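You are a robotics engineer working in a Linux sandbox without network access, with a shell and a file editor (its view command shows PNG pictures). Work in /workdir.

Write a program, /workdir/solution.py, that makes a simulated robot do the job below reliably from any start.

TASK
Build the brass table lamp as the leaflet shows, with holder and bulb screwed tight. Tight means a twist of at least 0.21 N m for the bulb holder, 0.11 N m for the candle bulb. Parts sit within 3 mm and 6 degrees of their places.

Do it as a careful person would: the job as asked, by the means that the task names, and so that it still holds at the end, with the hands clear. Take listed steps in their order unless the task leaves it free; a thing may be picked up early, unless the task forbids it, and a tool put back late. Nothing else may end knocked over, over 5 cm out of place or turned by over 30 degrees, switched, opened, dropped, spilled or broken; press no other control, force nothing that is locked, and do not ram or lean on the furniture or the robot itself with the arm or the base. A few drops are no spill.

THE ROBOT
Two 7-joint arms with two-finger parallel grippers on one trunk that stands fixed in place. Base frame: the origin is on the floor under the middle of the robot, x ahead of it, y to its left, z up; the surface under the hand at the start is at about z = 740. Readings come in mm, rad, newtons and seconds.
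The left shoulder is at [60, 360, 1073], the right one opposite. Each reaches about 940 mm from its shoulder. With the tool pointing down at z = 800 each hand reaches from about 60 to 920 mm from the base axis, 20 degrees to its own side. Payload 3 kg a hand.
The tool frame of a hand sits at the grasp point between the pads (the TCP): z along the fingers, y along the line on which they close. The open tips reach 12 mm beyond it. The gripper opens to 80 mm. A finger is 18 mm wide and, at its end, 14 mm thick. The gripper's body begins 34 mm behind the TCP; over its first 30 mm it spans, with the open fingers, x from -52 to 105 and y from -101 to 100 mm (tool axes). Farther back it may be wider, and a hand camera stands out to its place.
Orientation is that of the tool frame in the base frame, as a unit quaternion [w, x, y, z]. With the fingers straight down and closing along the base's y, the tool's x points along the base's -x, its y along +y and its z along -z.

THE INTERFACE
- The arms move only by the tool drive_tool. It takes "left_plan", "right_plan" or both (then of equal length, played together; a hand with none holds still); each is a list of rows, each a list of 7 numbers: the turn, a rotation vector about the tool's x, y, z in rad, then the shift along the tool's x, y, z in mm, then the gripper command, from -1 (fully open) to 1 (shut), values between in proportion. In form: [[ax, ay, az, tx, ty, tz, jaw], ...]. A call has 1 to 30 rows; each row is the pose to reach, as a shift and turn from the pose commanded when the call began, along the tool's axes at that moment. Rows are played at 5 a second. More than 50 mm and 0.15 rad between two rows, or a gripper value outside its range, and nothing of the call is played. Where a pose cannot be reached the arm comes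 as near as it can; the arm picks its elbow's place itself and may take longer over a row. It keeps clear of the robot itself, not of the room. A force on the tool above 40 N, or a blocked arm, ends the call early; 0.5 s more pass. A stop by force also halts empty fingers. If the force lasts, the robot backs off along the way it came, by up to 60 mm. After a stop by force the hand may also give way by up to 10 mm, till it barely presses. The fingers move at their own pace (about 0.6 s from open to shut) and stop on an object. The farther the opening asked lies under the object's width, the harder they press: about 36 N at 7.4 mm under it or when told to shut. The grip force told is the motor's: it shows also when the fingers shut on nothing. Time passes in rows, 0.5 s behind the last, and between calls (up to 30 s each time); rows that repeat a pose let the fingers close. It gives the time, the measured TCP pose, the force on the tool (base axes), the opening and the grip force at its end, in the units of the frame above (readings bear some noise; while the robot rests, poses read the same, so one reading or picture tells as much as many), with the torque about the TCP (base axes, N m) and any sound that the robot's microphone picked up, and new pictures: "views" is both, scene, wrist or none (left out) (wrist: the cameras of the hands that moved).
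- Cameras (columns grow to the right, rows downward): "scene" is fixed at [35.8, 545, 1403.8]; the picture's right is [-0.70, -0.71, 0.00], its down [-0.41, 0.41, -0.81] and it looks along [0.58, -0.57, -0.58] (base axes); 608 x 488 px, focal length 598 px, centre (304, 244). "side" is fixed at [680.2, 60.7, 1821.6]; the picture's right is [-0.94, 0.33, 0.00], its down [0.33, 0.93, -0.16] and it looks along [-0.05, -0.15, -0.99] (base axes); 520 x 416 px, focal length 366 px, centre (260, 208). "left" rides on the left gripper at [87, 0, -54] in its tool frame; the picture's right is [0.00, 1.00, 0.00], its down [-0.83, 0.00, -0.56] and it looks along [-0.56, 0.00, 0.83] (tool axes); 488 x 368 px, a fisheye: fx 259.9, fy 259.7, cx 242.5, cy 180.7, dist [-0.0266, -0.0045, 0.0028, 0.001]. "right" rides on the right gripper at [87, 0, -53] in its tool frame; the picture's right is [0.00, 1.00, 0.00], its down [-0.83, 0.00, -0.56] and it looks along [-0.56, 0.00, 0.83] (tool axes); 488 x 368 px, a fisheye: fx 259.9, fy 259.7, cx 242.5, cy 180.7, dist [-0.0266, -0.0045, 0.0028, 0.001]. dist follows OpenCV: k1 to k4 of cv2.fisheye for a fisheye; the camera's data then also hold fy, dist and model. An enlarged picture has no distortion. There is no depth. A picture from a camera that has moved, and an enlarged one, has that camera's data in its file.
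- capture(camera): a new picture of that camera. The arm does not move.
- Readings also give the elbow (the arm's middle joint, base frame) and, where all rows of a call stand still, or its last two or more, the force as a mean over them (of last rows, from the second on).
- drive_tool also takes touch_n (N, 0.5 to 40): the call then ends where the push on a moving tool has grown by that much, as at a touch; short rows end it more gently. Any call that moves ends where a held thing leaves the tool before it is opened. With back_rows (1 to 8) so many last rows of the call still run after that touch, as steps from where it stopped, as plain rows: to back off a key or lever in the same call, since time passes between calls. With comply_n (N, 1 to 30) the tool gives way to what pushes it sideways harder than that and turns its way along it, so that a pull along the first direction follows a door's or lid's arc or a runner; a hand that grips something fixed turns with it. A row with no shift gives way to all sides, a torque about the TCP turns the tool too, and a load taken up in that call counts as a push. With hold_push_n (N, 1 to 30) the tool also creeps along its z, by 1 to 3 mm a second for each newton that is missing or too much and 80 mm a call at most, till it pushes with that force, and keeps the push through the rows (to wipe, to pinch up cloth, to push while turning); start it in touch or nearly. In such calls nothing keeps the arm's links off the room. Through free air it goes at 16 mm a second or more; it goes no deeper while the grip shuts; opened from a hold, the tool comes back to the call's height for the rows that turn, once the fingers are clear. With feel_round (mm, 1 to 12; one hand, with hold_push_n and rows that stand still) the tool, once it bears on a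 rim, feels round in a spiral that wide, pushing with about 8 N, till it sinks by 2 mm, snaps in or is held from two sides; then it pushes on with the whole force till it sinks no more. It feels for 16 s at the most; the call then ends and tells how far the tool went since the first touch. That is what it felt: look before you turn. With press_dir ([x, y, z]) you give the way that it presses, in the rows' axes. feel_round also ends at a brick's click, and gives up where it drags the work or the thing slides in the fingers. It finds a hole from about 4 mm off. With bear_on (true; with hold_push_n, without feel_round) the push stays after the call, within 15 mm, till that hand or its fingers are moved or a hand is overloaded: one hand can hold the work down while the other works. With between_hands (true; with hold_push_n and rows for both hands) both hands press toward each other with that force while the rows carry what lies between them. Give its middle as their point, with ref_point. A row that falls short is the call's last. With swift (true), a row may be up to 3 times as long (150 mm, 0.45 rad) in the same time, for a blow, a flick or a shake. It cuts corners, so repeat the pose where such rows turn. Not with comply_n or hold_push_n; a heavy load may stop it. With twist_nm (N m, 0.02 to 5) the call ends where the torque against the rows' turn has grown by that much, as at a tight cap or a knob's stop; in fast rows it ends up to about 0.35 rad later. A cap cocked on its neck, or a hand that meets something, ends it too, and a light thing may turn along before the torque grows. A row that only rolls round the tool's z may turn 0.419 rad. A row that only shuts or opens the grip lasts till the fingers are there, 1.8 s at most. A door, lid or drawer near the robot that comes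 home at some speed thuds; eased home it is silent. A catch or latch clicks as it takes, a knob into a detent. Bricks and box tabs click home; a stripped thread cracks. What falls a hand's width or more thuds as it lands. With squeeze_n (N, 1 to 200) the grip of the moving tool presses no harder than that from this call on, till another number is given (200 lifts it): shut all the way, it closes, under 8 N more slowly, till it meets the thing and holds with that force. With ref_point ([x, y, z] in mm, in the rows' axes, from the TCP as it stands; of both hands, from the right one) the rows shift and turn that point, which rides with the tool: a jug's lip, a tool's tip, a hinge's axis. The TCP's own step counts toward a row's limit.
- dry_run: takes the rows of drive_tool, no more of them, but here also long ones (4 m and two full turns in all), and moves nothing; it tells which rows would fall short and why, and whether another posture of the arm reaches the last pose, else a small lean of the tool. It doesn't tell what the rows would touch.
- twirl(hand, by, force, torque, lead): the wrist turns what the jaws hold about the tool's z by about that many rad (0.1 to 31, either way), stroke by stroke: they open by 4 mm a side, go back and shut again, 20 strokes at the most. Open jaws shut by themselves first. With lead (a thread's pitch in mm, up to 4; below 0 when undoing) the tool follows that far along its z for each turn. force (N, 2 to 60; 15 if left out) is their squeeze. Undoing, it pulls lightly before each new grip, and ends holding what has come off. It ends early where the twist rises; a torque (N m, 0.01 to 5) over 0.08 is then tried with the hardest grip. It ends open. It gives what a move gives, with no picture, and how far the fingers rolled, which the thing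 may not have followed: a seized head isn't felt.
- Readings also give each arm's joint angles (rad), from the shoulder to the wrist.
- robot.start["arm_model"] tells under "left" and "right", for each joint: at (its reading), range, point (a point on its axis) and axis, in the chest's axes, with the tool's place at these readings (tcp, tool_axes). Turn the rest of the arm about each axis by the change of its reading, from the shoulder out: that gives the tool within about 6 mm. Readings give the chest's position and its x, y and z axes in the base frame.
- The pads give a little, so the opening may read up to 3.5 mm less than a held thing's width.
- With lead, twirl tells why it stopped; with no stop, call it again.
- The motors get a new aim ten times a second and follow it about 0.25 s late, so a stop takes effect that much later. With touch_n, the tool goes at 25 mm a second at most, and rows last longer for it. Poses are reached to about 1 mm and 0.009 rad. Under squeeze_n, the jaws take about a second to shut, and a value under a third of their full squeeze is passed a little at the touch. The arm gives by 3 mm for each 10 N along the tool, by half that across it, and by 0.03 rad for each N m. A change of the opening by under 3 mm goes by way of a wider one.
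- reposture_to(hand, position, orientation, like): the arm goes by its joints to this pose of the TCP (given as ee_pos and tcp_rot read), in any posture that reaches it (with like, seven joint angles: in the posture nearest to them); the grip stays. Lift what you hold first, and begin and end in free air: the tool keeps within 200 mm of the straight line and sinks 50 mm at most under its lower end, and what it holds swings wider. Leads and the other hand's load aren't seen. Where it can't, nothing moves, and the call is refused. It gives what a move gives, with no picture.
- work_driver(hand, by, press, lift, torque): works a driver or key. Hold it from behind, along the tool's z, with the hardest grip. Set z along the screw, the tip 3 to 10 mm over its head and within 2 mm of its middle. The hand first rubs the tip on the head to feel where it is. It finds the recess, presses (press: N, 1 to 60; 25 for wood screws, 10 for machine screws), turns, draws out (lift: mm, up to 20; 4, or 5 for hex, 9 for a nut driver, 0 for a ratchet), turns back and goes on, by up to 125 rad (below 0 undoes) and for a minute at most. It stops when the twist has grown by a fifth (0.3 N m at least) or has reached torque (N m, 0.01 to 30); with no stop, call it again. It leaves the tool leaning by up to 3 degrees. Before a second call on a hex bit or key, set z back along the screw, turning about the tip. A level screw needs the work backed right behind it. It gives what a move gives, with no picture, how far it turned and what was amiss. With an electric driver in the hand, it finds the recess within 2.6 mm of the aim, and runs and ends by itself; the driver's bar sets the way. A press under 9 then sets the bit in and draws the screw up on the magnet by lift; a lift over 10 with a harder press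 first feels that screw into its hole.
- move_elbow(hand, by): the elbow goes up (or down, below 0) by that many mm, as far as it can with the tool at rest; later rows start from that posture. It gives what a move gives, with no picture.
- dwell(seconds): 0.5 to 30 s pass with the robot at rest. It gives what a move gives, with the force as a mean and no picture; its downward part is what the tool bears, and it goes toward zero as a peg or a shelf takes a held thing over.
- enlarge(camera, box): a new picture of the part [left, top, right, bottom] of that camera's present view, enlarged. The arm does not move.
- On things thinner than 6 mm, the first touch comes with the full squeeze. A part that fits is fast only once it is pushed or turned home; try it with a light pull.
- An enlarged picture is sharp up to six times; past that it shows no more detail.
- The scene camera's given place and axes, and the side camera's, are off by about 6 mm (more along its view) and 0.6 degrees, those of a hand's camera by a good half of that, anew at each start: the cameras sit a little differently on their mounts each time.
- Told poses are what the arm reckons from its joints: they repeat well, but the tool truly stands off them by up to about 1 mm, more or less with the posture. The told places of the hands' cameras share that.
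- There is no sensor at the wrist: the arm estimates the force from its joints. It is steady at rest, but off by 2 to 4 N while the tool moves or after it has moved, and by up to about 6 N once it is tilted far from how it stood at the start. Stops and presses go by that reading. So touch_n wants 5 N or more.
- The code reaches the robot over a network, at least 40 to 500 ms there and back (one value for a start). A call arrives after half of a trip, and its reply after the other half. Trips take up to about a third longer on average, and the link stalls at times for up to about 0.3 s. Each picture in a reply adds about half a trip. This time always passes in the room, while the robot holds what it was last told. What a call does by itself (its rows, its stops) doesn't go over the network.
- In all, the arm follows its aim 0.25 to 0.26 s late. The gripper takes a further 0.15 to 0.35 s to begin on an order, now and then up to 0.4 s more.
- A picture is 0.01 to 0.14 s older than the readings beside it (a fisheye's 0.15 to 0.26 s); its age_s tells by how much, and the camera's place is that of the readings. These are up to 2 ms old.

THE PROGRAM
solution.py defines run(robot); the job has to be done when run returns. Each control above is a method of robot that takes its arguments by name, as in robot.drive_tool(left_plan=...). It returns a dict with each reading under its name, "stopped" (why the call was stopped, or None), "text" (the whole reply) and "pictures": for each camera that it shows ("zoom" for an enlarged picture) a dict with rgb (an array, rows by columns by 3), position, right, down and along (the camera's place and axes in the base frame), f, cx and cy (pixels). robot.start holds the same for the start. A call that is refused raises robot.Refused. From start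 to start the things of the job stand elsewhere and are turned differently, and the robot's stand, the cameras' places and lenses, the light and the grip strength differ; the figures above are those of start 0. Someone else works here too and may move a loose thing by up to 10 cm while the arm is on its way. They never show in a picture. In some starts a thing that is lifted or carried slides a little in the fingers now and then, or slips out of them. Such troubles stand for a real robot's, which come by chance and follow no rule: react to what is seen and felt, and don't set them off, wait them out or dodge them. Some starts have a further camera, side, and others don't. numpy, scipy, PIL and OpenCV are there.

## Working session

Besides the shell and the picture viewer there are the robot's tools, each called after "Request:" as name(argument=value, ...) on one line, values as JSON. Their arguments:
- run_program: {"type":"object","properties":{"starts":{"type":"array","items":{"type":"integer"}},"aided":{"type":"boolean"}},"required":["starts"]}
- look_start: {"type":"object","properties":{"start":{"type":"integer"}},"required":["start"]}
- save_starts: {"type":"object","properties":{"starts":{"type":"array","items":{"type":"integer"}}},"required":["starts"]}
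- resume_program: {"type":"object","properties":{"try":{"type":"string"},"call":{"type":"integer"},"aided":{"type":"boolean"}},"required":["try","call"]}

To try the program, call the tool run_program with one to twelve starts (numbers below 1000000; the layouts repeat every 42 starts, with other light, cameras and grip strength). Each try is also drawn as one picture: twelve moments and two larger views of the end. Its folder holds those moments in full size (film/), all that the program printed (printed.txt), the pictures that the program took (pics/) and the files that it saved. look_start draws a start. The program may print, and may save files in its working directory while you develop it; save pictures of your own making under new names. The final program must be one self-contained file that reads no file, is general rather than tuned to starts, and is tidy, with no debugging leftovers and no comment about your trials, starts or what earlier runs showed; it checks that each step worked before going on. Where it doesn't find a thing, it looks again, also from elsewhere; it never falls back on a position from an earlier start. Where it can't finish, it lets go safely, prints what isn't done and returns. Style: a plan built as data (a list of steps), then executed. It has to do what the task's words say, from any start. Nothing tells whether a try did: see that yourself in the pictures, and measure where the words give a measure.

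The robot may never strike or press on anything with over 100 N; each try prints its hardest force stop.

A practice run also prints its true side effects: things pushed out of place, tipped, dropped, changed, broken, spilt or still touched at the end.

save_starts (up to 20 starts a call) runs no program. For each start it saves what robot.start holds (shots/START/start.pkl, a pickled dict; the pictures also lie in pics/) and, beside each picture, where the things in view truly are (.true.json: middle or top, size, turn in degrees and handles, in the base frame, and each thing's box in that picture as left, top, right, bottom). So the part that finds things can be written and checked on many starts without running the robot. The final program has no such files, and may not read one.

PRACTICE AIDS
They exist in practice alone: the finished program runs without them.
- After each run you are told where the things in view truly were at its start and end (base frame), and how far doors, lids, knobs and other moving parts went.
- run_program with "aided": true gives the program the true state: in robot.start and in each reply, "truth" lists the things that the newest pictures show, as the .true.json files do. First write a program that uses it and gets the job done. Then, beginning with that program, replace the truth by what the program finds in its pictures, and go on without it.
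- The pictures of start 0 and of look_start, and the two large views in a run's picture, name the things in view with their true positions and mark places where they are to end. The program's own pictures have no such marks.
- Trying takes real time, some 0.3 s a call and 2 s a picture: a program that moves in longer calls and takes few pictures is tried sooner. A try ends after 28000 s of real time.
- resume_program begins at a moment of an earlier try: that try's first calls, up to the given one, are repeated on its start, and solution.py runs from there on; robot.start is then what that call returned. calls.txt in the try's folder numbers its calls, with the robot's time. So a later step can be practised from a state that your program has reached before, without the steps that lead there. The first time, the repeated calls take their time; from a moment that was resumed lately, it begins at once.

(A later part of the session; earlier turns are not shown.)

```bash
cd /workdir; cat dev/src/50_plan.py
```

```text
# --------------------------------------------------------------------------- choosing grips and paths

class Obstacles:
    """The things on the worktop, as the points of their surfaces."""
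    FAR = 20.0

    def __init__(self, poses):
        self.things = list(poses)
        skins = [pose.outward(thing.shape.skin) for thing, pose in poses.items()] + [[[0, 0, 0]]]
        self.points = np.vstack(skins)
        self.owners = np.repeat(np.arange(len(skins)), [len(skin) for skin in skins])
        self.tree = cKDTree(self.points)

    def gaps(self, hand, pose, opening, grip=None):
        """How near the arm and its load come to each thing and, last, to the table (at most FAR)."""
        groups = [finger_boxes(opening), GRIPPER]
        if grip:
            corners = grip.held.outward(grip.part.shape.corners)
            groups.append([np.c_[corners.min(0), corners.max(0)].ravel()])
        centres, radii = hand.balls(pose)
        distances, nearest = self.tree.query(centres)
        gaps = np.full(self.owners[-1] + 1, self.FAR)
        np.minimum.at(gaps, self.owners[nearest], distances - radii)
        lowest = np.min(centres[:, 2] - radii)
        points = pose.inward(self.points)
        for boxes in map(np.array, groups):
            low, high = boxes[:, ::2], boxes[:, 1::2]
            near = ((points > low.min(0) - self.FAR) & (points < high.max(0) + self.FAR)).all(1)
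            np.minimum.at(gaps, self.owners[near], box_distance(points[near], boxes))
            lowest = min(lowest, pose.p[2] - box_depth(boxes, pose))
        gaps[-1] = min(lowest - TABLE, self.FAR)
        return gaps

    def risk(self, hand, pose, opening, handled):
        """A cost for how close the arm comes to things; it has to come close to the handled ones."""
        gaps = self.gaps(hand, pose, opening)
        comfort = [2.5 if thing in handled else 5 if thing in BOARDS else 14 for thing in self.things] + [5]
        return np.inf if gaps.min() < 1.8 else 8 * np.sum(np.maximum(1 - gaps / comfort, 0) ** 2)

    def entry(self, hand, pose, opening):
        """The side from which the hand can come to a pose: from above, else along its fingers, or None."""
        for side in (Z, -pose.axis):
            offsets = [8 * side, 16 * side] + [STAND_OFF * side + lift * Z for lift in (0, 10, 25, 50)]
            if all(self.gaps(hand, pose.shifted(offset), opening).min() > 1.8 for offset in offsets):
                return side
        return None

    def route(self, hand, goal):
        """The lowest clear path for a hand: up, across, and down to a pose."""
        start, step = hand.pose, 30 if hand.grip else 40
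        span = max(hand.span(start), hand.span(goal), 700)
        for height in np.arange(min(start.p[2], goal.p[2]), 1250, 20):
            stations = [start, *(end.shifted(Z * max(height - end.p[2], 0)) for end in (start, goal)), goal]
            up, across, down = ([hand.drawn_in(pose, span) for pose in hand.way(*leg, step)]
                                for leg in zip(stations, stations[1:]))
            if all(self.gaps(hand, pose, hand.gap, hand.grip).min() > 15 for pose in up[-1:] + across):
                return up + across + down
        raise Trouble(f"no clear path for the {hand.name} arm")


def cheapest(options, *extras):
    """Yield (cost, item) in order of cost: that listed in the options plus what the extras add.

    The extras take time, so they are worked out only for items that may still come first.
    """
    heap = [(cost, i, 0, item) for i, (cost, item) in enumerate(options)]
    heapq.heapify(heap)
    while heap and heap[0][0] < np.inf:
        cost, i, stage, item = heapq.heappop(heap)
        if stage == len(extras):
            yield cost, item
        else:
            heapq.heappush(heap, (cost + extras[stage](item), i, stage + 1, item))


def first_in_reach(ranked, in_reach):
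    """The first of some ranked items that passes the robot's own test of reach, or None."""
    return next((item for _, (_, item) in zip(range(40), ranked) if in_reach(item)), None)


@lru_cache(None)
def grips(part):
    """The ways to hold a part across its axis: where on it, how deep in the fingers, and at what tilt."""
    found, surface = [], part.shape.surface(2)
    for (rank, (height, width)), depth, tilt in product(enumerate(part.holds), (3, 6, 9), range(-180, 180, 10)):
        axis = turn(Y * np.radians(tilt)) @ -Z
        held = Pose.along(depth * Z - height * axis, axis)
        skin = held.outward(surface)
        if box_distance(skin, finger_boxes(width + 3)).min() > 0.8 and box_distance(skin, GRIPPER).min() > 4:
            cost = 0.8 * rank + (depth / 9) ** 2 + 0.7 * (tilt != 0)
            found += [Grip(part, held, width, width + 14, cost), Grip(part, held, width, width + 8, cost + 1)]
    return found


def tool_poses(target, grip, most, spacing):
    """Poses of a tool that holds its part at a target and leans at most so far, with a cost for leaning."""
    axes = target.R @ Rotation.from_euler("z", np.arange(0, 360, spacing)[:, None], degrees=True).as_matrix() @ grip.held.R.T
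    leans = np.degrees(np.arccos(np.clip(-axes[:, 2, 2], -1, 1)))
    slopes = np.degrees(np.abs(axes[:, 2, 1]))
    costs = (leans / max(0.45 * most, 20)) ** 2 + (slopes / 8) ** 2
    return [(costs[i], Pose(target.p - axes[i] @ grip.held.p, axes[i]))
            for i in np.flatnonzero((leans <= most) & (slopes < 25))]


def hand_depth(pose):
    """How far the gripper's body and the wrist reach below the TCP."""
    return max(box_depth(GRIPPER, pose), 70 + 165 * pose.axis[2])


def headroom(grip):
    """How far the rod may reach beyond the held part's lower end before it meets the gripper."""
    lengths = np.arange(0, 200.0)
    sides = [grip.held.outward(np.outer(lengths, Z) + side * ROD_RADIUS * X) for side in (-1, 1)]
    blocked = np.min([box_distance(side, GRIPPER) for side in sides], axis=0) < 3.5
    return lengths[blocked].min(initial=np.inf)


@dataclass(frozen=True, eq=False)
class Goal:
    """Where a part is to be put."""
    targets: list           # cost and pose of each place that will do
    hover: float            # the height at which the part is held over its place first
    lean: float             # how far the tool may lean there
    drop: float = 0.0       # how far above its place the part may be let go if need be
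    rod: float = 0.0        # how far the rod reaches above the place
    beneath: tuple = ()     # the things that it is put on

    def least_rise(self, grip):
        """How far above its place the part must be let go, to slide down the rest of the rod."""
        return max(self.rod - headroom(grip), 0)

    def above(self, grip, pose):
        """The tool pose in which the part hovers over where it is in this one."""
        part = pose * grip.held
        return pose.shifted((self.hover - part.p[2] + grip.part.shape.depth(part.axis)) * Z)

    def placings(self, hand, grip, obstacles):
        """Ranked poses of the tool in which to let the part go."""
        least = self.least_rise(grip)
        rises = np.arange(least, max(least, self.drop) + 1, 15)
        options = [(cost + leaning + rise / (50 if self.rod else 10), pose.shifted(rise * Z))
                   for cost, target in self.targets for leaning, pose in tool_poses(target, grip, self.lean, 20)
                   for rise in rises if pose.p[2] + rise > TABLE + hand_depth(pose)]
        return cheapest(options, hand.strain, lambda pose: hand.strain(self.above(grip, pose)),
                        lambda pose: obstacles.risk(hand, pose, grip.opening, self.beneath))


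Pick = namedtuple("Pick", "hand grip tool")


def choose_pick(hands, part, pose, goal, obstacles, shunned, reaches):
    """Hand, grip and tool pose with which a part can be taken and brought to a goal, or None.

    Tool poses like the shunned ones, which have failed before, are taken last.
    """
    @lru_cache(None)
    def placing(hand, grip):
        return next(goal.placings(hand, grip, obstacles), (np.inf, None))

    def awkwardness(pick):
        hand, _, tool = pick
        failures = sum(abs(tool.R[:, 1] @ other.R[:, 1]) > 0.9 and np.linalg.norm(tool.p - other.p) < 12
                       for other in shunned)
        return max(hand.strain(tool), hand.strain(tool.shifted(80 * Z))) + 5 * failures

    def risk(pick):
        return obstacles.risk(pick.hand, pick.tool, pick.grip.opening, [part])

    def in_reach(pick):
        hand, grip, tool = pick
        above, end = tool.shifted(100 * Z), placing(hand, grip)[1]
        return (obstacles.entry(hand, tool, grip.opening) is not None
                and reaches(hand, [above, tool, above, goal.above(grip, end), end]))

    targets = [Pose.along(pose.p, pose.axis), part.shape.flipped(pose)][:1 + part.shape.reversible]
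    options = [(grip.cost + cost + 2 * (hand.side * pose.p[1] < -120), Pick(hand, grip, tool))
               for target, grip, hand in product(targets, grips(part), hands)
               for cost, tool in tool_poses(target, grip, 60, 10)]
    ranked = cheapest(options, awkwardness, risk, lambda pick: placing(pick.hand, pick.grip)[0])
    return first_in_reach(ranked, in_reach)


def free_places(part, obstacles, bounds, near):
    """A few places on the bare table, in reach of both arms, with room round them, and a cost for each."""
    grid = level_grid(np.arange(340, 721, 10.0), np.arange(-320, 321, 10.0), TABLE).reshape(-1, 3)
    size = max(part.shape.radius, part.shape.middle[2])
    room = cKDTree(obstacles.points[:, :2]).query(grid[:, :2])[0] - size
    cost = np.exp((60 - room) / 25) + np.linalg.norm(grid - near, axis=1) / 400 + np.abs(grid[:, 1]) / 200
    cost[(room < 12) | ~within(bounds, grid, size + 60)] = np.inf
    places = []
    while len(places) < 6 and cost.min() < np.inf:
        places.append((cost.min(), grid[cost.argmin()]))
        cost[np.linalg.norm(grid - places[-1][1], axis=1) < 70] = np.inf
    return places


def table_goals(part, places):
    """How a part may be put down to be gripped anew: so that it comes to stand, or else to lie."""
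    def goal(tilts, drop):
        axes = [(4 * rank, tilted(tilt, yaw)) for rank, tilt in enumerate(tilts)
                for yaw in range(0, 360, 45 if tilt else 360)]
        targets = [(cost + extra, part.shape.resting(axis, place, TABLE))
                   for cost, place in places for extra, axis in axes]
        return Goal(targets, TABLE + 25 + drop, 85, drop)

    tipping, lying = part.shape.tipping_tilt, part.shape.lying_tilts[0]
    if tipping > 60:
        return [goal([0], 0), goal([0.5 * tipping, 0.75 * tipping, 0.97 * tipping], 30), goal([lying], 0)]
    return [goal([0, 0.45 * tipping], 0), goal([lying, lying + 20], 0)]


def viewpoints(hand, point, yaws, sidesteps=(0,)):
    """Tool poses from which the hand's camera looks at a point, or to one side of it, each with a cost."""
    outward = unit((point - hand.shoulder) * [1, 1, 0])
    options = []
    for (cost, yaw), lean, distance, aside in product(yaws, (0, 0.25, 0.5), (230, 300, 370), sidesteps):
        R = pointing(hand.easy_yaw(point) + yaw, unit(lean * outward - Z))
        camera = Pose(np.zeros(3), R) * hand.camera.mount
        options.append((cost + 2 * lean + distance / 100 + abs(aside) / 100,
                        Pose(point - distance * camera.axis - camera.p + aside * R[:, 1], R)))
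    return options
```

```bash
cd /workdir; head -280 dev/src/60_work.py
```

```text
# --------------------------------------------------------------------------- the work

@dataclass(frozen=True)
class Thread:
    lead: float             # mm a turn
    play: float             # how far above its seat the part stands before it is turned
    tight: float            # the twist that the task asks for, N m
    nudge: float            # degrees by which it is tightened between two readings


@dataclass(frozen=True)
class Step:
    title: str
    action: object
    part: Thing = None
    seat: float = 0.0       # height of the part's lower end over the table, in the finished lamp
    thread: Thread = None
    leeway: float = 2.6     # how far off its place the part may seem to be


class Workshop:
    """The two hands, what is known of the worktop, and the things that can be done there."""

    def __init__(self, robot):
        self.link = Link(robot)
        self.hands = [Hand(self.link, "left", 1), Hand(self.link, "right", -1)]
        self.bounds = WORKTOP
        self.poses = {}         # where each thing is that is known and not in a hand
        self.lamp = [FOOT]      # what the lamp consists of so far
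        self.shunned = []       # tool poses in which the present part could not be taken
        self.delivered = False  # whether the present part was last known to be over the lamp

    # Getting about

    def obstacles(self):
        return Obstacles(self.poses)

    def make_way(self, hand):
        self.park(next(other for other in self.hands if other is not hand))

    def go(self, hand, goal):
        self.make_way(hand)
        hand.travel(self.obstacles().route(hand, goal))

    def reaches(self, hand, stations):
        self.make_way(hand)
        return hand.can_pass(stations)

    def park(self, hand):
        """Take a hand to rest. An arm whose joints do not let it follow the path goes on by them."""
        if not hand.is_at(hand.rest):
            if not hand.follow(self.obstacles().route(hand, hand.rest)) and self.link.readings["stopped"]:
                raise Trouble(f"the {hand.name} arm has met something")
            hand.unwind()

    def nearest_hand(self, point):
        return min(self.hands, key=lambda hand: np.linalg.norm(point - hand.shoulder))

    def laden_hand(self):
        return next((hand for hand in self.hands if hand.grip), None)

    # Looking

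    def screens(self, thing, hand=None):
        """The solids that may hide a thing."""
        solids = [(other.shape, pose) for other, pose in self.poses.items()
                  if other is not thing and isinstance(other.shape, Solid)
                  and np.linalg.norm((pose.p - self.poses[thing].p)[:2]) < 200]
        return solids + ([(hand.grip.part.shape, hand.pose * hand.grip.held)] if hand and hand.grip else [])

    def choose_view(self, hand, thing, options):
        """The best of some tool poses from which to look at a thing, or None."""
        obstacles, lens = self.obstacles(), hand.view(hand.lens)
        points = self.poses[thing].outward(thing.shape.corners)
        screens = [] if thing is FOOT else self.screens(thing)

        def extra(pose):
            if np.isinf(hand.strain(pose)) or obstacles.gaps(hand, pose, hand.gap, hand.grip).min() < 12:
                return np.inf
            lens.tool = pose
            seen = lens.sees(points, lens.project(points))
            for solid, place in screens + ([(hand.grip.part.shape, pose * hand.grip.held)] if hand.grip else []):
                seen &= ~solid.hides(place.inward(points), place.inward(lens.camera.p))
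            return hand.strain(pose) + 20 * (1 - seen.mean()) ** 2

        return first_in_reach(cheapest(options, extra), lambda pose: self.reaches(hand, [pose]))

    def look_round(self, hand, thing, sides, point=None):
        """Bring the hand's camera to look at a thing from some sides in turn, pausing at each."""
        point = self.poses[thing].outward(thing.shape.middle) if point is None else point
        if hand.yaw(hand.pose) > hand.easy_yaw(point):
            sides = sides[::-1]
        for side in sides:
            yaws = [(abs(off) / 30, side + off) for off in (-30, -15, 0, 15, 30)]
            pose = self.choose_view(hand, thing, viewpoints(hand, point, yaws))
            if pose:
                self.go(hand, pose)
                yield

    def outline(self, *things):
        return np.vstack([self.poses[thing].outward(thing.shape.corners) for thing in things])

    def survey(self):
        """Wide pictures of the whole worktop."""
        views = []
        for hand in sorted(self.hands, key=lambda hand: -np.linalg.norm(hand.pose.p - hand.rest.p)):
            for x, y, pitch in SURVEY:
                R = pointing(0, turn(Y * np.radians(pitch)) @ -Z)
                self.go(hand, Pose([x, y * hand.side, 1140] - R @ hand.camera.mount.p, R))
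                views.append(hand.wide_view())
            if hand.camera.grey is None:
                hand.camera.grey = table_grey(views[-len(SURVEY):])
        return views

    def middle(self, thing):
        return self.poses[thing].outward(thing.shape.middle)

    def covers(self, thing, points):
        """Whether these places are taken by a thing, or hidden behind it if it is the leaflet."""
        if thing is LEAFLET:
            x, y, _ = np.moveaxis(self.poses[thing].inward(points), -1, 0)
            return (x > 0) & (np.abs(y) < 215 + 0.5 * x)
        return np.linalg.norm((points - self.middle(thing))[..., :2], axis=-1) < thing.shape.radius

    def has_room(self, thing, points, anywhere=False):
        """Whether a thing can be at these places: on the table and, as a rule, not where its like are."""
        room = within(self.bounds, points, np.array([8, 50]))
        for other in self.poses:
            alike = isinstance(other.shape, Sheet) == isinstance(thing.shape, Sheet) and not anywhere
            if other is not thing and (other is LEAFLET or alike):
                room &= ~self.covers(other, points)
        return room

    def search(self, views, thing, near=None, anywhere=False):
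        """Where wide views show a thing, best first."""
        def allowed(points):
            room = self.has_room(thing, points, anywhere)
            return room if near is None else room & (np.linalg.norm((points - near)[..., :2], axis=-1) < 140)

        fits = [fit for fit in sightings(views, thing, allowed)
                if fit.score > 0.1 and allowed(fit.pose.outward(thing.shape.middle))]
        if fits and isinstance(thing.shape, Sheet):
            return [fit_sheet(views, thing.shape, [fit.pose for fit in fits[:2]])]
        return fits

    def note(self, thing, pose):
        """Record where a thing is; what is mounted on the foot goes with it."""
        if thing is FOOT:
            pose = Pose.along([*pose.p[:2], TABLE], Z)
            for part in self.lamp[1:]:
                self.poses[part] = self.poses[part].shifted(pose.p - self.poses[FOOT].p)
        self.poses[thing] = pose

    def find_missing(self, views, things):
        """Note where wide views show those of some things that are not known, the surest finds first."""
        for least in (0.6, 0.4, 0):
            finds = [(fit, thing) for thing in things if thing not in self.poses
                     for fit in self.search(views, thing) if fit.score > least]
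            for fit, thing in sorted(finds, key=lambda find: -find[0].score):
                if thing not in self.poses and self.has_room(thing, fit.pose.outward(thing.shape.middle)):
                    self.note(thing, fit.pose)

    def recheck(self, views, things):
        """Follow those things that wide views no longer show where they were."""
        for thing in things:
            pose = self.poses[thing]
            middle = pose.outward(thing.shape.middle)[None]
            if sum(view.sees(middle, view.project(middle))[0] for view in views) >= min(len(views), 2):
                score = match_outline(views, thing, [pose], 5)[0].score
                for fit in self.search(views, thing, middle[0])[:1] if score < 0.3 else []:
                    if fit.score > score + 0.15:
                        self.note(thing, fit.pose)

    def unmounted(self, but=None):
        return [thing for thing in self.poses if thing is not but and thing not in self.lamp[1:]]

    def on_lamp(self, part):
        return part in self.poses and np.linalg.norm((self.middle(part) - self.poses[FOOT].p)[:2]) < 15

    def confirm(self, part, pose):
        """Look closely at a place where a part may be. Tell whether it is there, and note how it lies."""
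        self.poses[part] = pose
        place = self.middle(part)
        rivals = [other for other in self.unmounted(but=part) if other.holds and self.covers(other, place)]
        rivals = {other: self.poses.pop(other) for other in rivals}
        hand, close, wide = self.nearest_hand(place), [], []
        reach = np.linalg.norm([part.shape.radius, part.shape.middle[2]])
        for _ in self.look_round(hand, part, (-85, 0, 85)):
            close.append(hand.close_view(place + reach * np.vstack([np.eye(3), -np.eye(3)]), 15))
            wide.append(hand.wide_view())
        screens = self.screens(part)
        fits = {thing: identify(close, thing, place, screens) for thing in (part, *rivals) if close}
        del self.poses[part]
        self.poses.update(rivals)
        if not fits or max(fits, key=lambda thing: fits[thing].score) is not part or fits[part].score < IDENTIFIED:
            return False
        self.poses = {thing: known for thing, known in self.poses.items() if thing not in rivals}
        self.poses[part] = fits[part].pose
        self.recheck(wide, [thing for thing in self.unmounted(but=part)
                            if np.linalg.norm(self.middle(thing) - place) < 330])
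        return True

    def locate(self, part):
        """Find out exactly where a loose part is: where it was last seen, or else anywhere."""
        if self.on_lamp(part) or (part in self.poses and self.confirm(part, self.poses[part])):
            return
        views, tried = self.survey(), []
        self.recheck(views, self.unmounted())
        for anywhere in (False, True):
            for fit in self.search(views, part, anywhere=anywhere):
                place = fit.pose.outward(part.shape.middle)
                if all(np.linalg.norm(place - other) > 15 for other in tried):
                    tried.append(place)
                    if self.confirm(part, fit.pose):
                        return self.find_missing(views, [other for other in PARTS if other not in self.lamp])
        raise Trouble(f"the {part.name} is not to be seen")

    def calibrate(self, hand):
        """Find the camera's true place on the hand from how it sees the foot from several sides."""
        views = [hand.close_view(self.outline(FOOT), 15) for _ in self.look_round(hand, FOOT, (-110, -55, 0, 55, 110))]
        fits = []
        for view in views:
            fit = fit_pose([view], FOOT.shape, self.poses[FOOT], (8, 6, 4, 3, 2, 1.5, 1, 1), standing(TABLE, 0.1))
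            fits.append(fit_pose([view], FOOT.shape, fit.pose, FINE[2:], free))
        good = [(view, fit.pose) for view, fit in zip(views, fits) if fit.score > 0.3]
        if len(good) < 3:
            raise Trouble("the foot is not to be seen")
        hand.camera.mount = fit_mount(*zip(*good))
        self.note(FOOT, fit_pose(views, FOOT.shape, self.poses[FOOT], (8, 6) + ROUGH + FINE, standing(TABLE)).pose)

    def get_bearings(self, step):
        """Set up the cameras and find out where everything is."""
        self.poses.clear()
        views = self.survey()
        self.bounds = table_bounds(views)
        for things in ([LEAFLET], [FOOT]):
            self.find_missing(views, things)
        if FOOT not in self.poses:
            raise Trouble("the foot is not to be seen")
        for hand in self.hands[::-1]:
            self.calibrate(hand)
        views = self.survey()
        self.poses.pop(LEAFLET, None)
        for things in ([LEAFLET], [PEG_BOARD], [PARTS_BOARD], PARTS):
            self.find_missing(views, things)

    # Taking parts and putting them down

    def table_goals(self, part, near):
        return table_goals(part, free_places(part, self.obstacles(), self.bounds, near))

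    def aim(self, hand, part):
        """By how much a part is off its known place, as the hand sees it from just above."""
        pose = self.poses[part]
        view = hand.close_view(self.outline(part), 10)
        fit = fit_pose([view], part.shape, pose, ROUGH + FINE, keeping(pose), self.screens(part))
        if fit.score < 0.25 or np.linalg.norm(fit.pose.p - pose.p) > 5:
            raise Trouble(f"the {part.name} is not where it was")
        return (fit.pose.p - pose.p) * [1, 1, 0]

    def grasp(self, part, goals, loose=True):
        """Grip a part whose pose is known in a way that suits the first possible of some goals.

        Give the hand that holds it, or None if there is no such way.
        """
        obstacles, pose = self.obstacles(), self.poses[part]
        picks = (choose_pick(self.hands, part, pose, goal, obstacles, self.shunned, self.reaches) for goal in goals)
        hand, grip, tool = next(filter(None, picks), (None,) * 3)
        if not hand:
            return None
        side = obstacles.entry(hand, tool, grip.opening)
        hand.open(grip.opening)
        self.go(hand, tool.shifted(STAND_OFF * side))
        if loose:
            tool = tool.shifted(self.aim(hand, part))
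        hand.move(tool.shifted((STAND_OFF - 4) * side))
        self.shunned.append(tool)
        if not hand.sink(tool, 2):
```

```bash
cd /workdir; tail -n +281 dev/src/60_work.py; cat dev/src/70_run.py; cat dev/lg.sh dev/sub.py
```

```text
            raise Trouble(f"the fingers met something beside the {part.name}")
        hand.settle(tool)
        hand.shut(grip, part.squeeze)
        self.shunned.clear()
        del self.poses[part]
        return hand

    def take(self, part, goals):
        hand = self.grasp(part, goals)
        if hand:
            hand.move(hand.pose.shifted(25 * Z), 10)
        return hand

    def make_room(self, part):
        """Move aside a loose part that stands so near that it may keep the fingers from this one."""
        tree = cKDTree(self.poses[part].outward(part.shape.skin))
        gaps = {other: tree.query(self.outline(other))[0].min() for other in self.unmounted(but=part)
                if other.holds and not self.on_lamp(other)}
        for other in sorted((other for other in gaps if gaps[other] < 90), key=gaps.get):
            self.locate(other)
            hand = self.take(other, self.table_goals(other, self.poses[other].p))
            if hand:
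                return self.put_down(hand)
        raise Trouble(f"there is no way to take the {part.name}")

    def measure_grip(self, hand):
        """See how the part really sits in the fingers. Small offsets are partly errors of the picture."""
        shape, held, tool = hand.grip.part.shape, hand.grip.held, hand.pose
        fit = fit_held([hand.close_view((tool * held).outward(shape.corners), 8)], shape, tool * held, tool)
        if fit.score > 0.2:
            seen = tool.inverse() * fit.pose
            offset = seen.outward(shape.middle) - held.outward(shape.middle)
            doubt = np.array([0.35, 0.2, 1]) * np.exp(-(np.linalg.norm(offset) / 2.5) ** 4)
            hand.grip = replace(hand.grip, held=seen.shifted(-doubt * offset))

    def choose_placing(self, hand, goal):
        ranked = goal.placings(hand, hand.grip, self.obstacles())
        return first_in_reach(ranked, lambda pose: self.reaches(hand, [goal.above(hand.grip, pose), pose]))

    def let_go(self, hand):
        """Open the fingers and rise clear of the part."""
        part = hand.grip.part
        self.poses[part] = hand.pose * hand.grip.held
        hand.open(hand.grip.opening)
        hand.move(hand.pose.shifted(40 * Z), 12)

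    def put_down(self, hand):
        """Put the held part on a free place of the table."""
        for goal in self.table_goals(hand.grip.part, hand.pose.p):
            pose = self.choose_placing(hand, goal)
            if pose:
                target = pose * hand.grip.held
                self.go(hand, goal.above(hand.grip, pose))
                self.measure_grip(hand)
                pose = hand.holding_at(target)
                hand.move(pose.shifted(10 * Z))
                if not hand.sink(pose.shifted(-1.5 * Z), 7):
                    raise Trouble(f"the {hand.grip.part.name} met something above the table")
                return self.let_go(hand)
        raise Trouble(f"there is no place to put the {hand.grip.part.name} down")

    # Mounting parts

    def seat(self, step):
        return self.poses[FOOT].shifted(step.seat * Z)

    def lamp_goals(self, step):
        """How a part may be put on the lamp. One that is to be screwed is best held from straight above."""
        rod = ROD_TOP - step.seat if step.part in RINGS else 0
        goal = Goal([(0, self.seat(step))], self.outline(*self.lamp)[:, 2].max() + 20, 95,
                    min(rod - 20, 80), rod, tuple(self.lamp))
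        return [replace(goal, lean=3.5), goal] if step.thread else [goal]

    def fetch(self, step):
        """Get the step's part into a hand that can mount it as it holds it.

        Give that hand and the pose in which it is to let the part go.
        """
        part = step.part
        for _ in range(8):
            hand = self.laden_hand()
            if not hand:
                self.locate(part)
                if not self.take(part, self.lamp_goals(step) + self.table_goals(part, self.poses[part].p)):
                    self.make_room(part)
                continue
            pose = hand.grip.part is part and self.choose_placing(hand, self.lamp_goals(step)[-1])
            if pose:
                return hand, pose
            self.put_down(hand)
        raise Trouble(f"no grip on the {part.name} suits")

    def note_foot(self, views, hand=None):
        """Note where close views show the foot; look for it all over the worktop if they do not."""
        known, screens = self.poses[FOOT], self.screens(FOOT, hand)
        for shift in [0 * X] + [far * heading(yaw) for far in (10, 20) for yaw in range(0, 360, 600 // far)]:
            fit = fit_pose(views, FOOT.shape, known.shifted(shift), (8, 6) + ROUGH + FINE, standing(TABLE), screens)
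            if fit.score > 0.3:
                return self.note(FOOT, fit.pose)
        views = self.survey()
        for fit in self.search(views, FOOT, known.p, anywhere=True)[:1]:
            self.note(FOOT, fit.pose)
        self.recheck(views, self.unmounted(but=FOOT))
        raise Trouble("the foot is not where it was")

    def measure_foot(self, hand, hover):
        """See where the foot is now, from as near to the hovering pose as the hand's load allows.

        If it seems to have stayed where it was, the new sight and the earlier ones count alike.
        """
        known, sidesteps = self.poses[FOOT], (0, -100, 100, -160, 160)
        yaws = [(2, yaw) for yaw in range(-90, 91, 45)]
        options = [(abs(aside) / 60, hover.shifted(aside * hover.R[:, 1])) for aside in sidesteps]
        options += viewpoints(hand, known.p + 50 * Z, yaws, sidesteps)
        self.go(hand, self.choose_view(hand, FOOT, options) or hover)
        self.note_foot([hand.close_view(self.outline(FOOT), 10)], hand)
        moved = self.poses[FOOT].p - known.p
        if np.linalg.norm(moved) < 3.5:
            self.note(FOOT, known.shifted(moved / 2))

    def lower_onto_lamp(self, step):
        """Bring the step's part over the lamp and lower it as far as it goes. Give the hand that holds it."""
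        hand, pose = self.fetch(step)
        goal, seat = self.lamp_goals(step)[-1], self.seat(step)
        hover, rise = goal.above(hand.grip, pose), (pose * hand.grip.held).p[2] - seat.p[2]
        self.delivered = True
        self.measure_foot(hand, hover)
        self.go(hand, hover.shifted(self.seat(step).p - seat.p))
        self.measure_grip(hand)
        seated = hand.holding_at(self.seat(step))
        rise = max(rise, goal.least_rise(hand.grip))
        end = seated.p[2] + rise + (step.thread.play if step.thread else 0)
        hand.settle(goal.above(hand.grip, seated).shifted(-14 * Z))
        beyond = 3 if rise < 1 else 0
        for last in (False, True):
            down = hand.sink(Pose(np.r_[hand.pose.p[:2], end - beyond], hand.pose.R), beyond + 3)
            if down or (hand.pose * hand.grip.held).p[2] < seat.p[2] + goal.rod - 10:
                return hand
            if not last:
                hand.feel_in()
        raise Trouble(f"the {step.part.name} does not go down into place")

    def offset(self, step):
        """By how many millimetres and degrees the step's part is off its place."""
        pose = self.poses[step.part]
        seated = self.seat(step).outward(step.part.shape.middle)
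        return np.linalg.norm(self.middle(step.part) - seated), angle(pose.axis, Z)

    def inspect(self, step):
        """See where on the lamp the step's part is, if it is there at all. Tell whether it is in place."""
        part, views = step.part, []
        point = self.poses[FOOT].p + 0.6 * (step.seat + part.shape.height) * Z
        hand = min(self.hands, key=lambda hand: np.linalg.norm(hand.pose.p - point))
        for sides in ((-45, 45), (-100, 0, 100)):
            self.poses[part] = self.seat(step)
            for _ in self.look_round(hand, part, sides, point):
                views.append(hand.close_view(self.outline(FOOT, part), 10))
            self.note_foot(views)
            foot = fit_pose(views, FOOT.shape, self.poses[FOOT], FINE, standing(TABLE, 0.1), self.screens(FOOT))
            fit = fit_mounted(views, part.shape, self.seat(step), self.screens(part))
            self.poses[part] = fit.pose.shifted(self.poses[FOOT].p - foot.pose.p)
            off, lean = self.offset(step)
            if fit.score > RECOGNISED and off < step.leeway and lean < 4.5:
                self.poses[part] = self.seat(step)
                return True
        if fit.score < RECOGNISED or not self.on_lamp(part):
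            del self.poses[part]
        return False

    def recall(self, step):
        """Look at the lamp if an attempt may have left the step's part there. Tell whether it is in place."""
        placed = self.delivered and not self.laden_hand() and self.inspect(step)
        self.delivered = False
        return placed

    def accept(self, step):
        self.lamp.append(step.part)
        self.delivered = False

    def put_on(self, step):
        if not self.recall(step):
            self.let_go(self.lower_onto_lamp(step))
            if not self.inspect(step):
                raise Trouble(f"the {step.part.name} is not in its place")
        self.accept(step)

    def on_thread(self, step):
        """Whether the step's part stands with its lower end on its thread, however far it is screwed."""
        if step.part not in self.poses:
            return False
        x, y, z = self.seat(step).inward(self.poses[step.part].p)
        return np.hypot(x, y) < 4 and z < step.thread.play + 3 and angle(self.poses[step.part].axis, Z) < 12

    def grip_on_thread(self, step):
        """Get the step's part onto its thread and into a hand that holds it from straight above."""
        part = step.part
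        self.recall(step)
        if not self.on_thread(step):
            hand = self.lower_onto_lamp(step)
            if hand.grip.axial:
                return hand
            self.let_go(hand)
            self.inspect(step)
            if not self.on_thread(step):
                raise Trouble(f"the {part.name} does not stay on its thread")
        self.delivered = True
        self.poses[part] = self.poses[FOOT].shifted((self.poses[part].p[2] - TABLE) * Z)
        hand = self.grasp(part, self.lamp_goals(step)[:1], loose=False)
        if not hand:
            raise Trouble(f"there is no way to grip the {part.name} on the lamp")
        return hand

    def screw_in(self, step):
        part, thread = step.part, step.thread
        hand = self.grip_on_thread(step)
        grip, self.poses[part] = hand.grip, hand.pose * hand.grip.held
        if not any(hand.twirl(15, thread.lead, thread.tight + 0.04) for _ in range(3)):
            raise Trouble(f"the {part.name} does not come home")
        twists = (hand.tighten(grip, thread.nudge, thread.tight + 0.25) for _ in range(3))
        twist = next((twist for twist in twists if twist > thread.tight + 0.08), None)
        hand.move(hand.pose.shifted(40 * Z), 12)
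        if twist is None or not self.inspect(step):
            raise Trouble(f"the {part.name} is not tight in its place")
        print(f"The {part.name} is tight at {twist:.2f} N m.")
        self.accept(step)

    def clear_away(self, step=None):
        for hand in self.hands:
            self.park(hand)

    # Carrying out the plan

    def back_off(self):
        """Raise the hands clear of the things and take them to rest."""
        for hand in self.hands:
            if hand.pose.p[2] < 1000:
                hand.follow(hand.way(hand.pose, hand.pose.shifted(max(900 - hand.pose.p[2], 30) * Z), 20))
        self.clear_away()

    def do(self, step):
        """Carry out a step, trying again after a trouble. Tell whether it is done."""
        for _ in range(8):
            try:
                self.back_off()
                step.action(self, step)
                return True
            except Trouble as trouble:
                print(f"{step.title}: {trouble}.")
        return False

    def give_up(self):
        """Put down whatever is held and take the hands away."""
        for _ in range(3):
            with suppress(Trouble):
                self.back_off()
                if self.laden_hand():
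                    self.put_down(self.laden_hand())
                return self.clear_away()


PLAN = [
    Step("Find the foot and the parts", Workshop.get_bearings),
    Step("Slide the collar onto the rod", Workshop.put_on, COLLAR, 24),
    Step("Slide the column on, narrow end up", Workshop.put_on, COLUMN, 46),
    Step("Slide the bead on", Workshop.put_on, BEAD, 102),
    Step("Slide the sleeve on", Workshop.put_on, SLEEVE, 128),
    Step("Slide the cup on, open side up", Workshop.put_on, CUP, 148),
    Step("Screw the bulb holder tight", Workshop.screw_in, HOLDER, 152, Thread(1.25, 4.7, 0.21, 3)),
    Step("Screw the bulb tight", Workshop.screw_in, BULB, 176, Thread(2.9, 9.0, 0.11, 2)),
    Step("Stand the chimney in the cup", Workshop.put_on, CHIMNEY, 152),
    Step("Set the shade on the chimney", Workshop.put_on, SHADE, 194, leeway=1.9),
    Step("Take the hands away", Workshop.clear_away),
]


def run(robot):
    workshop = Workshop(robot)
    for number, step in enumerate(PLAN):
        if not workshop.do(step):
            workshop.give_up()
            print("Not done: " + "; ".join(left.title for left in PLAN[number:]) + ".")
            return
    print("The lamp is built.")
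#!/bin/bash
# compact view of a run's log: lg.sh DIR [grep pattern]
sed -E 's/ ?(left|right) joints allow a turn[^]]*\]//; s/ ?\| stops so far[^|]*//; s/the force on the tool changed by as much as was asked.*/TOUCH/; s/ true tilt/ tt/; s/press_dir[^]]*\]//; s/  +/ /g; s/([0-9]\.[0-9]{2})[0-9]+/\1/g' $1/log.txt | grep -Ev "drive_tool \{[^}]*\} \[[^]]*\] F \[[^]]*\] gap [0-9.]+ ?$" | grep -E "${2:-.}" | cut -c1-${3:-170}
def sub(f,a,b,n=1):
    s=open('/workdir/dev/src/'+f).read(); assert s.count(a)>=1,(f,a); open('/workdir/dev/src/'+f,'w').write(s.replace(a,b) if n==0 else s.replace(a,b,n))
def between(f,a,b,new):
    s=open('/workdir/dev/src/'+f).read(); i=s.index(a); j=s.index(b,i+1) if b else len(s); open('/workdir/dev/src/'+f,'w').write(s[:i]+new+s[j:])
```

```bash
cd /workdir; cat dev/debug.py; cat dev/sab.py; ls runs | tail -12; dev/lg.sh runs/023_start8 . 200 | grep -n -i bead | head -70
```

```text
# ================= development logging (not part of the final program)
import pickle, time, traceback, functools
np.set_printoptions(precision=1, suppress=True, linewidth=200)
_D = dict(n=0, t=0, truth={}, cases=[], depth=0, log=None, ctx=[])
_NAMES = {'foot': 'lamp foot', 'collar': 'lamp collar', 'column': 'fluted column', 'bead': 'china bead', 'sleeve': 'wooden sleeve', 'cup': 'brass cup', 'bulb': 'candle bulb', 'chimney': 'glass chimney', 'shade': 'pleated shade'}
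_ALL = (FOOT, LEAFLET, PARTS_BOARD, PEG_BOARD) + PARTS
def _log(*a):
    if _D['log'] is None: _D['log'] = open('log.txt', 'w')
    _D['log'].write('%4d %6.1f ' % (_D['n'], _D['t']) + ' '.join(str(x) for x in a) + '\n'); _D['log'].flush()
_print = print
def print(*a):
    _log('PRINT', *a)
    if 'is tight' not in str(a) and 'off its place' not in str(a): _print(*a)
def _tr(thing): return _D['truth'].get(_NAMES.get(thing.name, thing.name))
def _cmp(thing, pose):
    t = _tr(thing); m = pose.outward(thing.shape.middle)
    s = '%s at %s tilt %.1f' % (thing.name, m, angle(pose.axis, Z))
    return s + (' | err %s true tilt %s' % (m - t['centre'], t['tilt']) if t else '')
_call = Link.call
def call(self, control, **a):
    r = _call(self, control, **a)
    _D['n'] += 1; _D['t'] = r.get('time_s', _D['t'])
    for t in r.get('truth', []) or []: _D['truth'][t['name']] = t
    extra = ' | '.join(l for l in r['text'].split('\n') if l and not l.startswith(('left_', 'right_', 'chest', 'time_s', 'stops so far')) and 'joints allow' not in l)
    if control in ('drive_tool', 'twirl', 'reposture_to') and (extra or control == 'twirl' or 'hold_push_n' in a or 'squeeze_n' in a):
        h = a.get('hand') or ('left' if 'left_plan' in a else 'right')
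        _log('  ', control, {k: v for k, v in a.items() if not k.endswith('plan') and k not in ('views', 'like', 'orientation', 'position')}, r[h + '_ee_pos'], 'F', r[h + '_ft_force'], 'gap', r[h + '_finger_gap'], extra[:260])
    if control == 'dry_run' and 'every row' not in extra: _log('   dry', extra[:120])
    return r
Link.call = call
_view = Hand.view
def view(self, picture):
    v = _view(self, picture)
    v.meta = dict(n=_D['n'], hand=self.name, pic={k: x for k, x in picture.items() if k != 'rgb'}, tool=(v.tool.p, v.tool.R), gap=v.gap, zoom='dist' not in picture)
    return v
Hand.view = view
def _pack(x):
    if isinstance(x, View): return ('View', dict(x.meta, mount=(x.source.mount.p, x.source.mount.R), grey=x.source.grey))
    if isinstance(x, Pose): return ('Pose', (x.p, x.R))
    if isinstance(x, Fit): return ('Fit', (x.pose.p, x.pose.R, x.score))
    if isinstance(x, Thing): return ('Thing', x.name)
    if isinstance(x, (Solid, Sheet)): return ('Shape', next(t.name for t in _ALL if t.shape is x))
    if isinstance(x, (list, tuple)): return ('List', [_pack(y) for y in x])
    return ('Raw', None if callable(x) else x)
def _spy(name):
    f = globals()[name]
    def g(*a):
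        _D['depth'] += 1; t0 = time.process_time()
        try: r = f(*a)
        finally: _D['depth'] -= 1
        if _D['depth'] == 0:
            th = a[1] if isinstance(a[1], Thing) else next(t for t in _ALL if t.shape is a[1])
            _D['cases'].append(dict(kind=name, ctx=list(_D['ctx']), n=_D['n'], thing=th.name, args=_pack(a), result=_pack(r), truth=_tr(th)))
            best = r if isinstance(r, Fit) else (r[0] if r else None)
            if name != 'match_outline' or best.score < 0.3:
                _log('  ', name, '%.1fs' % (time.process_time() - t0), *(['score %.2f' % best.score, _cmp(th, best.pose)] if best else [th.name, 'none']))
        return r
    globals()[name] = g
for _n in ('identify', 'fit_pose', 'sightings', 'match_outline', 'fit_held') + tuple(n for n in ('fit_mounted',) if n in globals()): _spy(_n)
def _trace(cls, name, after=None):
    f = getattr(cls, name)
    def g(self, *a, **k):
        _log(name, *[getattr(x, 'name', getattr(x, 'title', '')) for x in a]); _D['ctx'].append(name)
        try: r = f(self, *a, **k)
        finally: _D['ctx'].pop()
        if after: after(self, r, *a)
        return r
    setattr(cls, name, g)
def _held(self, r, hand):
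    _log('   held', hand.grip.held.outward(hand.grip.part.shape.middle), 'axis deg', np.degrees(hand.grip.held.axis[:2]), 'gap', hand.gap, 'j', np.degrees(hand.reading('joint angles')).round())
for _n in ('do', 'survey', 'calibrate', 'confirm', 'grasp', 'make_room', 'put_down', 'measure_foot', 'inspect', 'back_off', 'let_go', 'recheck'): _trace(Workshop, _n)
_trace(Workshop, 'measure_grip', _held)
_trace(Hand, 'unwind', lambda s, r: _log('   unwound', s.name, s.pose.p, np.degrees(s.reading('joint angles')).round()))
_trace(Hand, 'sink', lambda s, r, g, l: _log('   sunk', s.pose.p, r, 'short %.1f' % (s.pose.p[2] - g.p[2]), 'F', s.reading('ft_force')))
_nudge = Hand.nudge
def nudge(self, d):
    r = _nudge(self, d); y = ''
    if self.grip and _D['truth']:
        self.link.call('capture', camera='scene'); y = 'part %s foot %s holder %s tool %.1f' % (_tr(self.grip.part)['yaw'], _tr(FOOT)['yaw'], _tr(HOLDER)['yaw'], self.yaw(self.pose))
    _log('   nudge', r, self.gap, y); return r
Hand.nudge = nudge
_choose = choose_pick
def choose_pick(hands, part, pose, goal, obstacles, *rest):
    t0 = time.process_time(); r = _choose(hands, part, pose, goal, obstacles, *rest)
    if r:
        h, g, tool = r
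        _log('   pick %.1fs' % (time.process_time() - t0), h.name, tool.p, 'yaw %.0f lean %.0f' % (h.yaw(tool), angle(tool.axis, -Z)), 'held', g.held.outward(part.shape.middle), np.degrees(g.held.axis[:2]), 'open', g.opening, 'gaps', np.sort(obstacles.gaps(h, tool, g.opening))[:3])
    else: _log('   pick none %.1fs' % (time.process_time() - t0))
    return r
_run = run
def run(robot):
    for t in robot.start.get('truth', []) or []: _D['truth'][t['name']] = t
    try: _run(robot)
    except Exception:
        _log(traceback.format_exc()); _print('CRASH', traceback.format_exc()[-150:])
    finally:
        _log('end cpu %.0f' % time.process_time()); pickle.dump(_D['cases'], open('cases.pkl', 'wb'))


# ================= recovery practice: parts are first laid down or flipped
_SC = {584.3: ([(BULB,'lie'),(HOLDER,'flip')],[HOLDER,BULB],[]), 498.8: ([(SHADE,'lie'),(COLLAR,'flip'),(COLUMN,'flip')],[COLLAR,COLUMN],[SHADE]), 556.2: ([(CUP,'flip'),(BEAD,'flip'),(SLEEVE,'flip')],[COLLAR,COLUMN,BEAD,SLEEVE,CUP],[]), 600.8: ([(BULB,'lie'),(HOLDER,'lie'),(SHADE,'lie')],[HOLDER,BULB],[SHADE]), 515.5: ([(COLLAR,'flip'),(CUP,'flip'),(CHIMNEY,'lie')],[COLLAR],[CUP,CHIMNEY])}
def _upset(w, part, how):
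    sh = part.shape
    def goal(tilts, drop, near):
        places = free_places(part, w.obstacles(), w.bounds, near)
        return Goal([(c + 2 * i, sh.resting(tilted(t, yaw), p, TABLE)) for c, p in places[:3] for i, t in enumerate(tilts) for yaw in range(0, 360, 45)], TABLE + 25 + drop, 85, drop)
    def goals(p, near):
        if p is not part: return Workshop.table_goals(w, p, near)
        lie = goal([sh.lying_tilts[0], sh.lying_tilts[0] - 15], 15, near) if sh.lying_tilts else None
        if how == 'lie': return [lie]
        return [goal([180, 165], 0, near)] + ([goal([145, 125, 110], 30, near)] if part in (COLLAR, CUP) else [lie])
    w.table_goals = goals
    try:
        for _ in range(4):
            try:
                w.back_off()
                if not w.laden_hand():
                    w.locate(part); t = angle(w.poses[part].axis, Z)
                    if t > (115 if how == 'flip' else 50): break
                    if not w.take(part, goals(part, w.poses[part].p)): break
                w.put_down(w.laden_hand())
            except Trouble as e: _log('upset trouble', e)
    finally: del w.table_goals
    print('UPSET', part.name, how, 'true tilt', _tr(part)['tilt'])
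def _run(robot):
    w = Workshop(robot); upsets, mount, fetch = _SC[round(robot.start['left_ee_pos'][0], 1)]
    w.do(PLAN[0])
    for part, how in upsets: _upset(w, part, how)
    for step in PLAN:
        if step.part in mount: print(step.part.name, w.do(step))
        if step.part in fetch:
            def act(w, step): w.put_down(w.fetch(step)[0])
            print(step.part.name, w.do(replace(step, action=act)))
    w.give_up()
021_start24
021_start28
021_start39
021_start41
021_start5
021_start7
022_start41
023_start1
023_start10
023_start17
023_start3
023_start8
166: 76 133.2 sightings 1.2s score 0.72 bead at [444.6 268. 758. ] tilt 0.0 | err [-0.4 -1. 5. ] tt 0
186: 94 215.5 confirm bead 
187: 106 227.4 identify 13.6s score 0.70 bead at [444.6 268.6 752.2] tilt 0.0 | err [-0.4 -0.4 -0.8] tt 0
189: 106 227.4 grasp bead 
192: 110 261.0 fit_pose 0.2s score 0.58 bead at [444.9 268.5 752.4] tilt 0.0 | err [-0.1 -0.5 -0.6] tt 0
197: 119 277.6 fit_held 0.4s score 0.36 bead at [340.4 -0.5 799. ] tilt 76.4 | err [ 0.4 0.5 -0. ] tt 75
206: 127 293.8 confirm bead 
207: 139 306.6 identify 9.4s score 0.64 bead at [345.2 -8.3 756.3] tilt 94.2 | err [ 0.2 -0.3 -0.7] tt 94
209: 139 306.6 grasp bead 
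211: 144 332.8 fit_pose 0.1s score 0.48 bead at [345.3 -8.3 756.4] tilt 94.2 | err [ 0.3 -0.3 -0.6] tt 94
216: 157 352.9 fit_held 0.3s score 0.46 bead at [340.1 -0.3 779.8] tilt 164.8 | err [ 0.1 -0.3 -0.2] tt 165
225: 165 371.5 confirm bead 
226: 177 384.4 identify 10.7s score 0.69 bead at [346. 0.6 752.5] tilt 179.9 | err [ 0. -0.4 -0.5] tt 180
228: 177 384.4 PRINT UPSET bead flip tt 180
335: 349 733.9 do Slide the bead on
339: 352 740.5 confirm bead 
340: 364 753.4 identify 11.0s score 0.70 bead at [345.9 0.7 752.5] tilt 179.9 | err [-0.1 -0.3 -0.5] tt 180
342: 364 753.4 grasp bead 
348: 372 801.8 fit_pose 0.1s score 0.56 bead at [345.9 0.2 752.6] tilt 179.9 | err [-0.1 -0.8 -0.4] tt 180
353: 381 817.3 fit_held 0.4s score 0.28 bead at [370. -10.1 780.5] tilt 105.5 | err [-1. -1.1 -3.5] tt 110
358: 385 823.6 confirm bead 
359: 398 838.6 identify 10.5s score 0.66 bead at [364.4 -31.1 752.6] tilt 179.9 | err [-0.6 -0.1 -0.4] tt 180
361: 398 838.6 grasp bead 
367: 406 886.7 fit_pose 0.2s score 0.57 bead at [364.5 -31.6 752.7] tilt 179.9 | err [-0.5 -0.6 -0.3] tt 180
372: 415 901.7 fit_held 0.4s score 0.29 bead at [379. -8.8 780.9] tilt 106.9 | err [-0. 1.2 -3.1] tt 110
377: 419 907.9 confirm bead 
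380: 434 929.1 identify 12.0s score 0.65 bead at [377. 15.8 752.6] tilt 179.7 | err [-0. 0.8 -0.4] tt 180
382: 434 929.1 grasp bead 
386: 438 962.9 fit_pose 0.2s score 0.56 bead at [376.7 15.1 752.7] tilt 179.7 | err [-0.3 0.1 -0.3] tt 180
391: 451 982.9 fit_held 0.5s score 0.30 bead at [390.1 -1. 780.5] tilt 106.0 | err [-0.9 -1. -3.5] tt 110
396: 455 989.2 confirm bead 
399: 470 1009.8 identify 14.2s score 0.67 bead at [388. -22.3 752.4] tilt 179.8 | err [-0. -0.3 -0.6] tt 180
401: 470 1009.8 grasp bead 
407: 478 1057.8 fit_pose 0.2s score 0.55 bead at [387.7 -22.7 752.5] tilt 179.8 | err [-0.3 -0.7 -0.5] tt 180
412: 489 1075.2 fit_held 0.4s score 0.29 bead at [389.6 -0.5 780. ] tilt 105.4 | err [-0.4 -1.5 -3. ] tt 110
417: 493 1081.6 PRINT Slide the bead on: no grip on the bead suits.
421: 497 1092.1 confirm bead 
422: 509 1105.0 identify 14.2s score 0.65 bead at [387.4 -25.5 752.6] tilt 179.6 | err [-0.6 0.5 -0.4] tt 180
424: 509 1105.0 grasp bead 
430: 517 1152.9 fit_pose 0.2s score 0.57 bead at [387.7 -25.4 752.6] tilt 179.6 | err [-0.3 0.6 -0.4] tt 180
435: 530 1172.9 fit_held 0.3s score 0.30 bead at [389.7 0.2 779.8] tilt 106.4 | err [-0.3 1.2 -3.2] tt 110
440: 534 1179.0 confirm bead 
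441: 547 1194.0 identify 13.9s score 0.68 bead at [387.7 17.7 752.5] tilt 180.0 | err [-0.3 -0.3 -0.5] tt 180
443: 547 1194.0 grasp bead 
449: 555 1241.4 fit_pose 0.1s score 0.57 bead at [387.5 17.3 752.5] tilt 180.0 | err [-0.5 -0.7 -0.5] tt 180
454: 565 1257.3 fit_held 0.4s score 0.29 bead at [389.2 -0.8 780.4] tilt 104.8 | err [-0.8 -0.8 -3.6] tt 109
459: 569 1263.5 confirm bead 
460: 582 1278.7 identify 13.2s score 0.68 bead at [390.1 -18.9 752.3] tilt 179.9 | err [ 0.1 0.1 -0.7] tt 180
462: 582 1278.7 grasp bead 
468: 590 1326.3 fit_pose 0.2s score 0.57 bead at [390.4 -19.6 752.5] tilt 179.9 | err [ 0.4 -0.6 -0.5] tt 180
473: 600 1342.4 fit_held 0.4s score 0.26 bead at [389.5 0.8 780.6] tilt 107.2 | err [-0.5 0.8 -3.4] tt 110
478: 604 1348.5 confirm bead 
479: 617 1363.5 identify 14.0s score 0.67 bead at [390.2 24.1 752.6] tilt 179.7 | err [ 0.2 0.1 -0.4] tt 180
481: 617 1363.5 grasp bead 
487: 625 1411.3 fit_pose 0.2s score 0.55 bead at [390.2 23.9 752.6] tilt 179.7 | err [ 0.2 -0.1 -0.4] tt 180
492: 634 1426.3 fit_held 0.4s score 0.30 bead at [388.8 -0.4 780.4] tilt 105.3 | err [-0.2 -1.4 -3.6] tt 110
497: 638 1432.7 PRINT Slide the bead on: no grip on the bead suits.
501: 642 1443.1 confirm bead 
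502: 654 1455.9 identify 12.8s score 0.64 bead at [394. -21.4 752.5] tilt 179.8 | err [ 0. -0.4 -0.5] tt 180
504: 654 1455.9 grasp bead 
510: 662 1504.0 fit_pose 0.2s score 0.58 bead at [394.4 -21.5 752.6] tilt 179.8 | err [ 0.4 -0.5 -0.4] tt 180
515: 675 1523.5 fit_held 0.4s score 0.28 bead at [390.1 0.5 779.7] tilt 106.7 | err [ 0.1 1.5 -3.3] tt 110
520: 679 1529.5 confirm bead 
523: 694 1550.9 identify 13.8s score 0.66 bead at [390.1 24. 752.4] tilt 179.7 | err [ 0.1 -0. -0.6] tt 180
525: 694 1550.9 grasp bead 
529: 698 1584.7 fit_pose 0.2s score 0.54 bead at [389.9 23.4 752.5] tilt 179.7 | err [-0.1 -0.6 -0.5] tt 180
534: 711 1604.7 fit_held 0.4s score 0.27 bead at [389.8 -0.3 779.6] tilt 105.6 | err [-0.2 -0.3 -3.4] tt 110
539: 715 1611.0 confirm bead 
542: 730 1631.4 identify 10.9s score 0.68 bead at [390.8 -17.1 752.4] tilt 179.8 | err [-0.2 -0.1 -0.6] tt 180
544: 730 1631.4 grasp bead 
```

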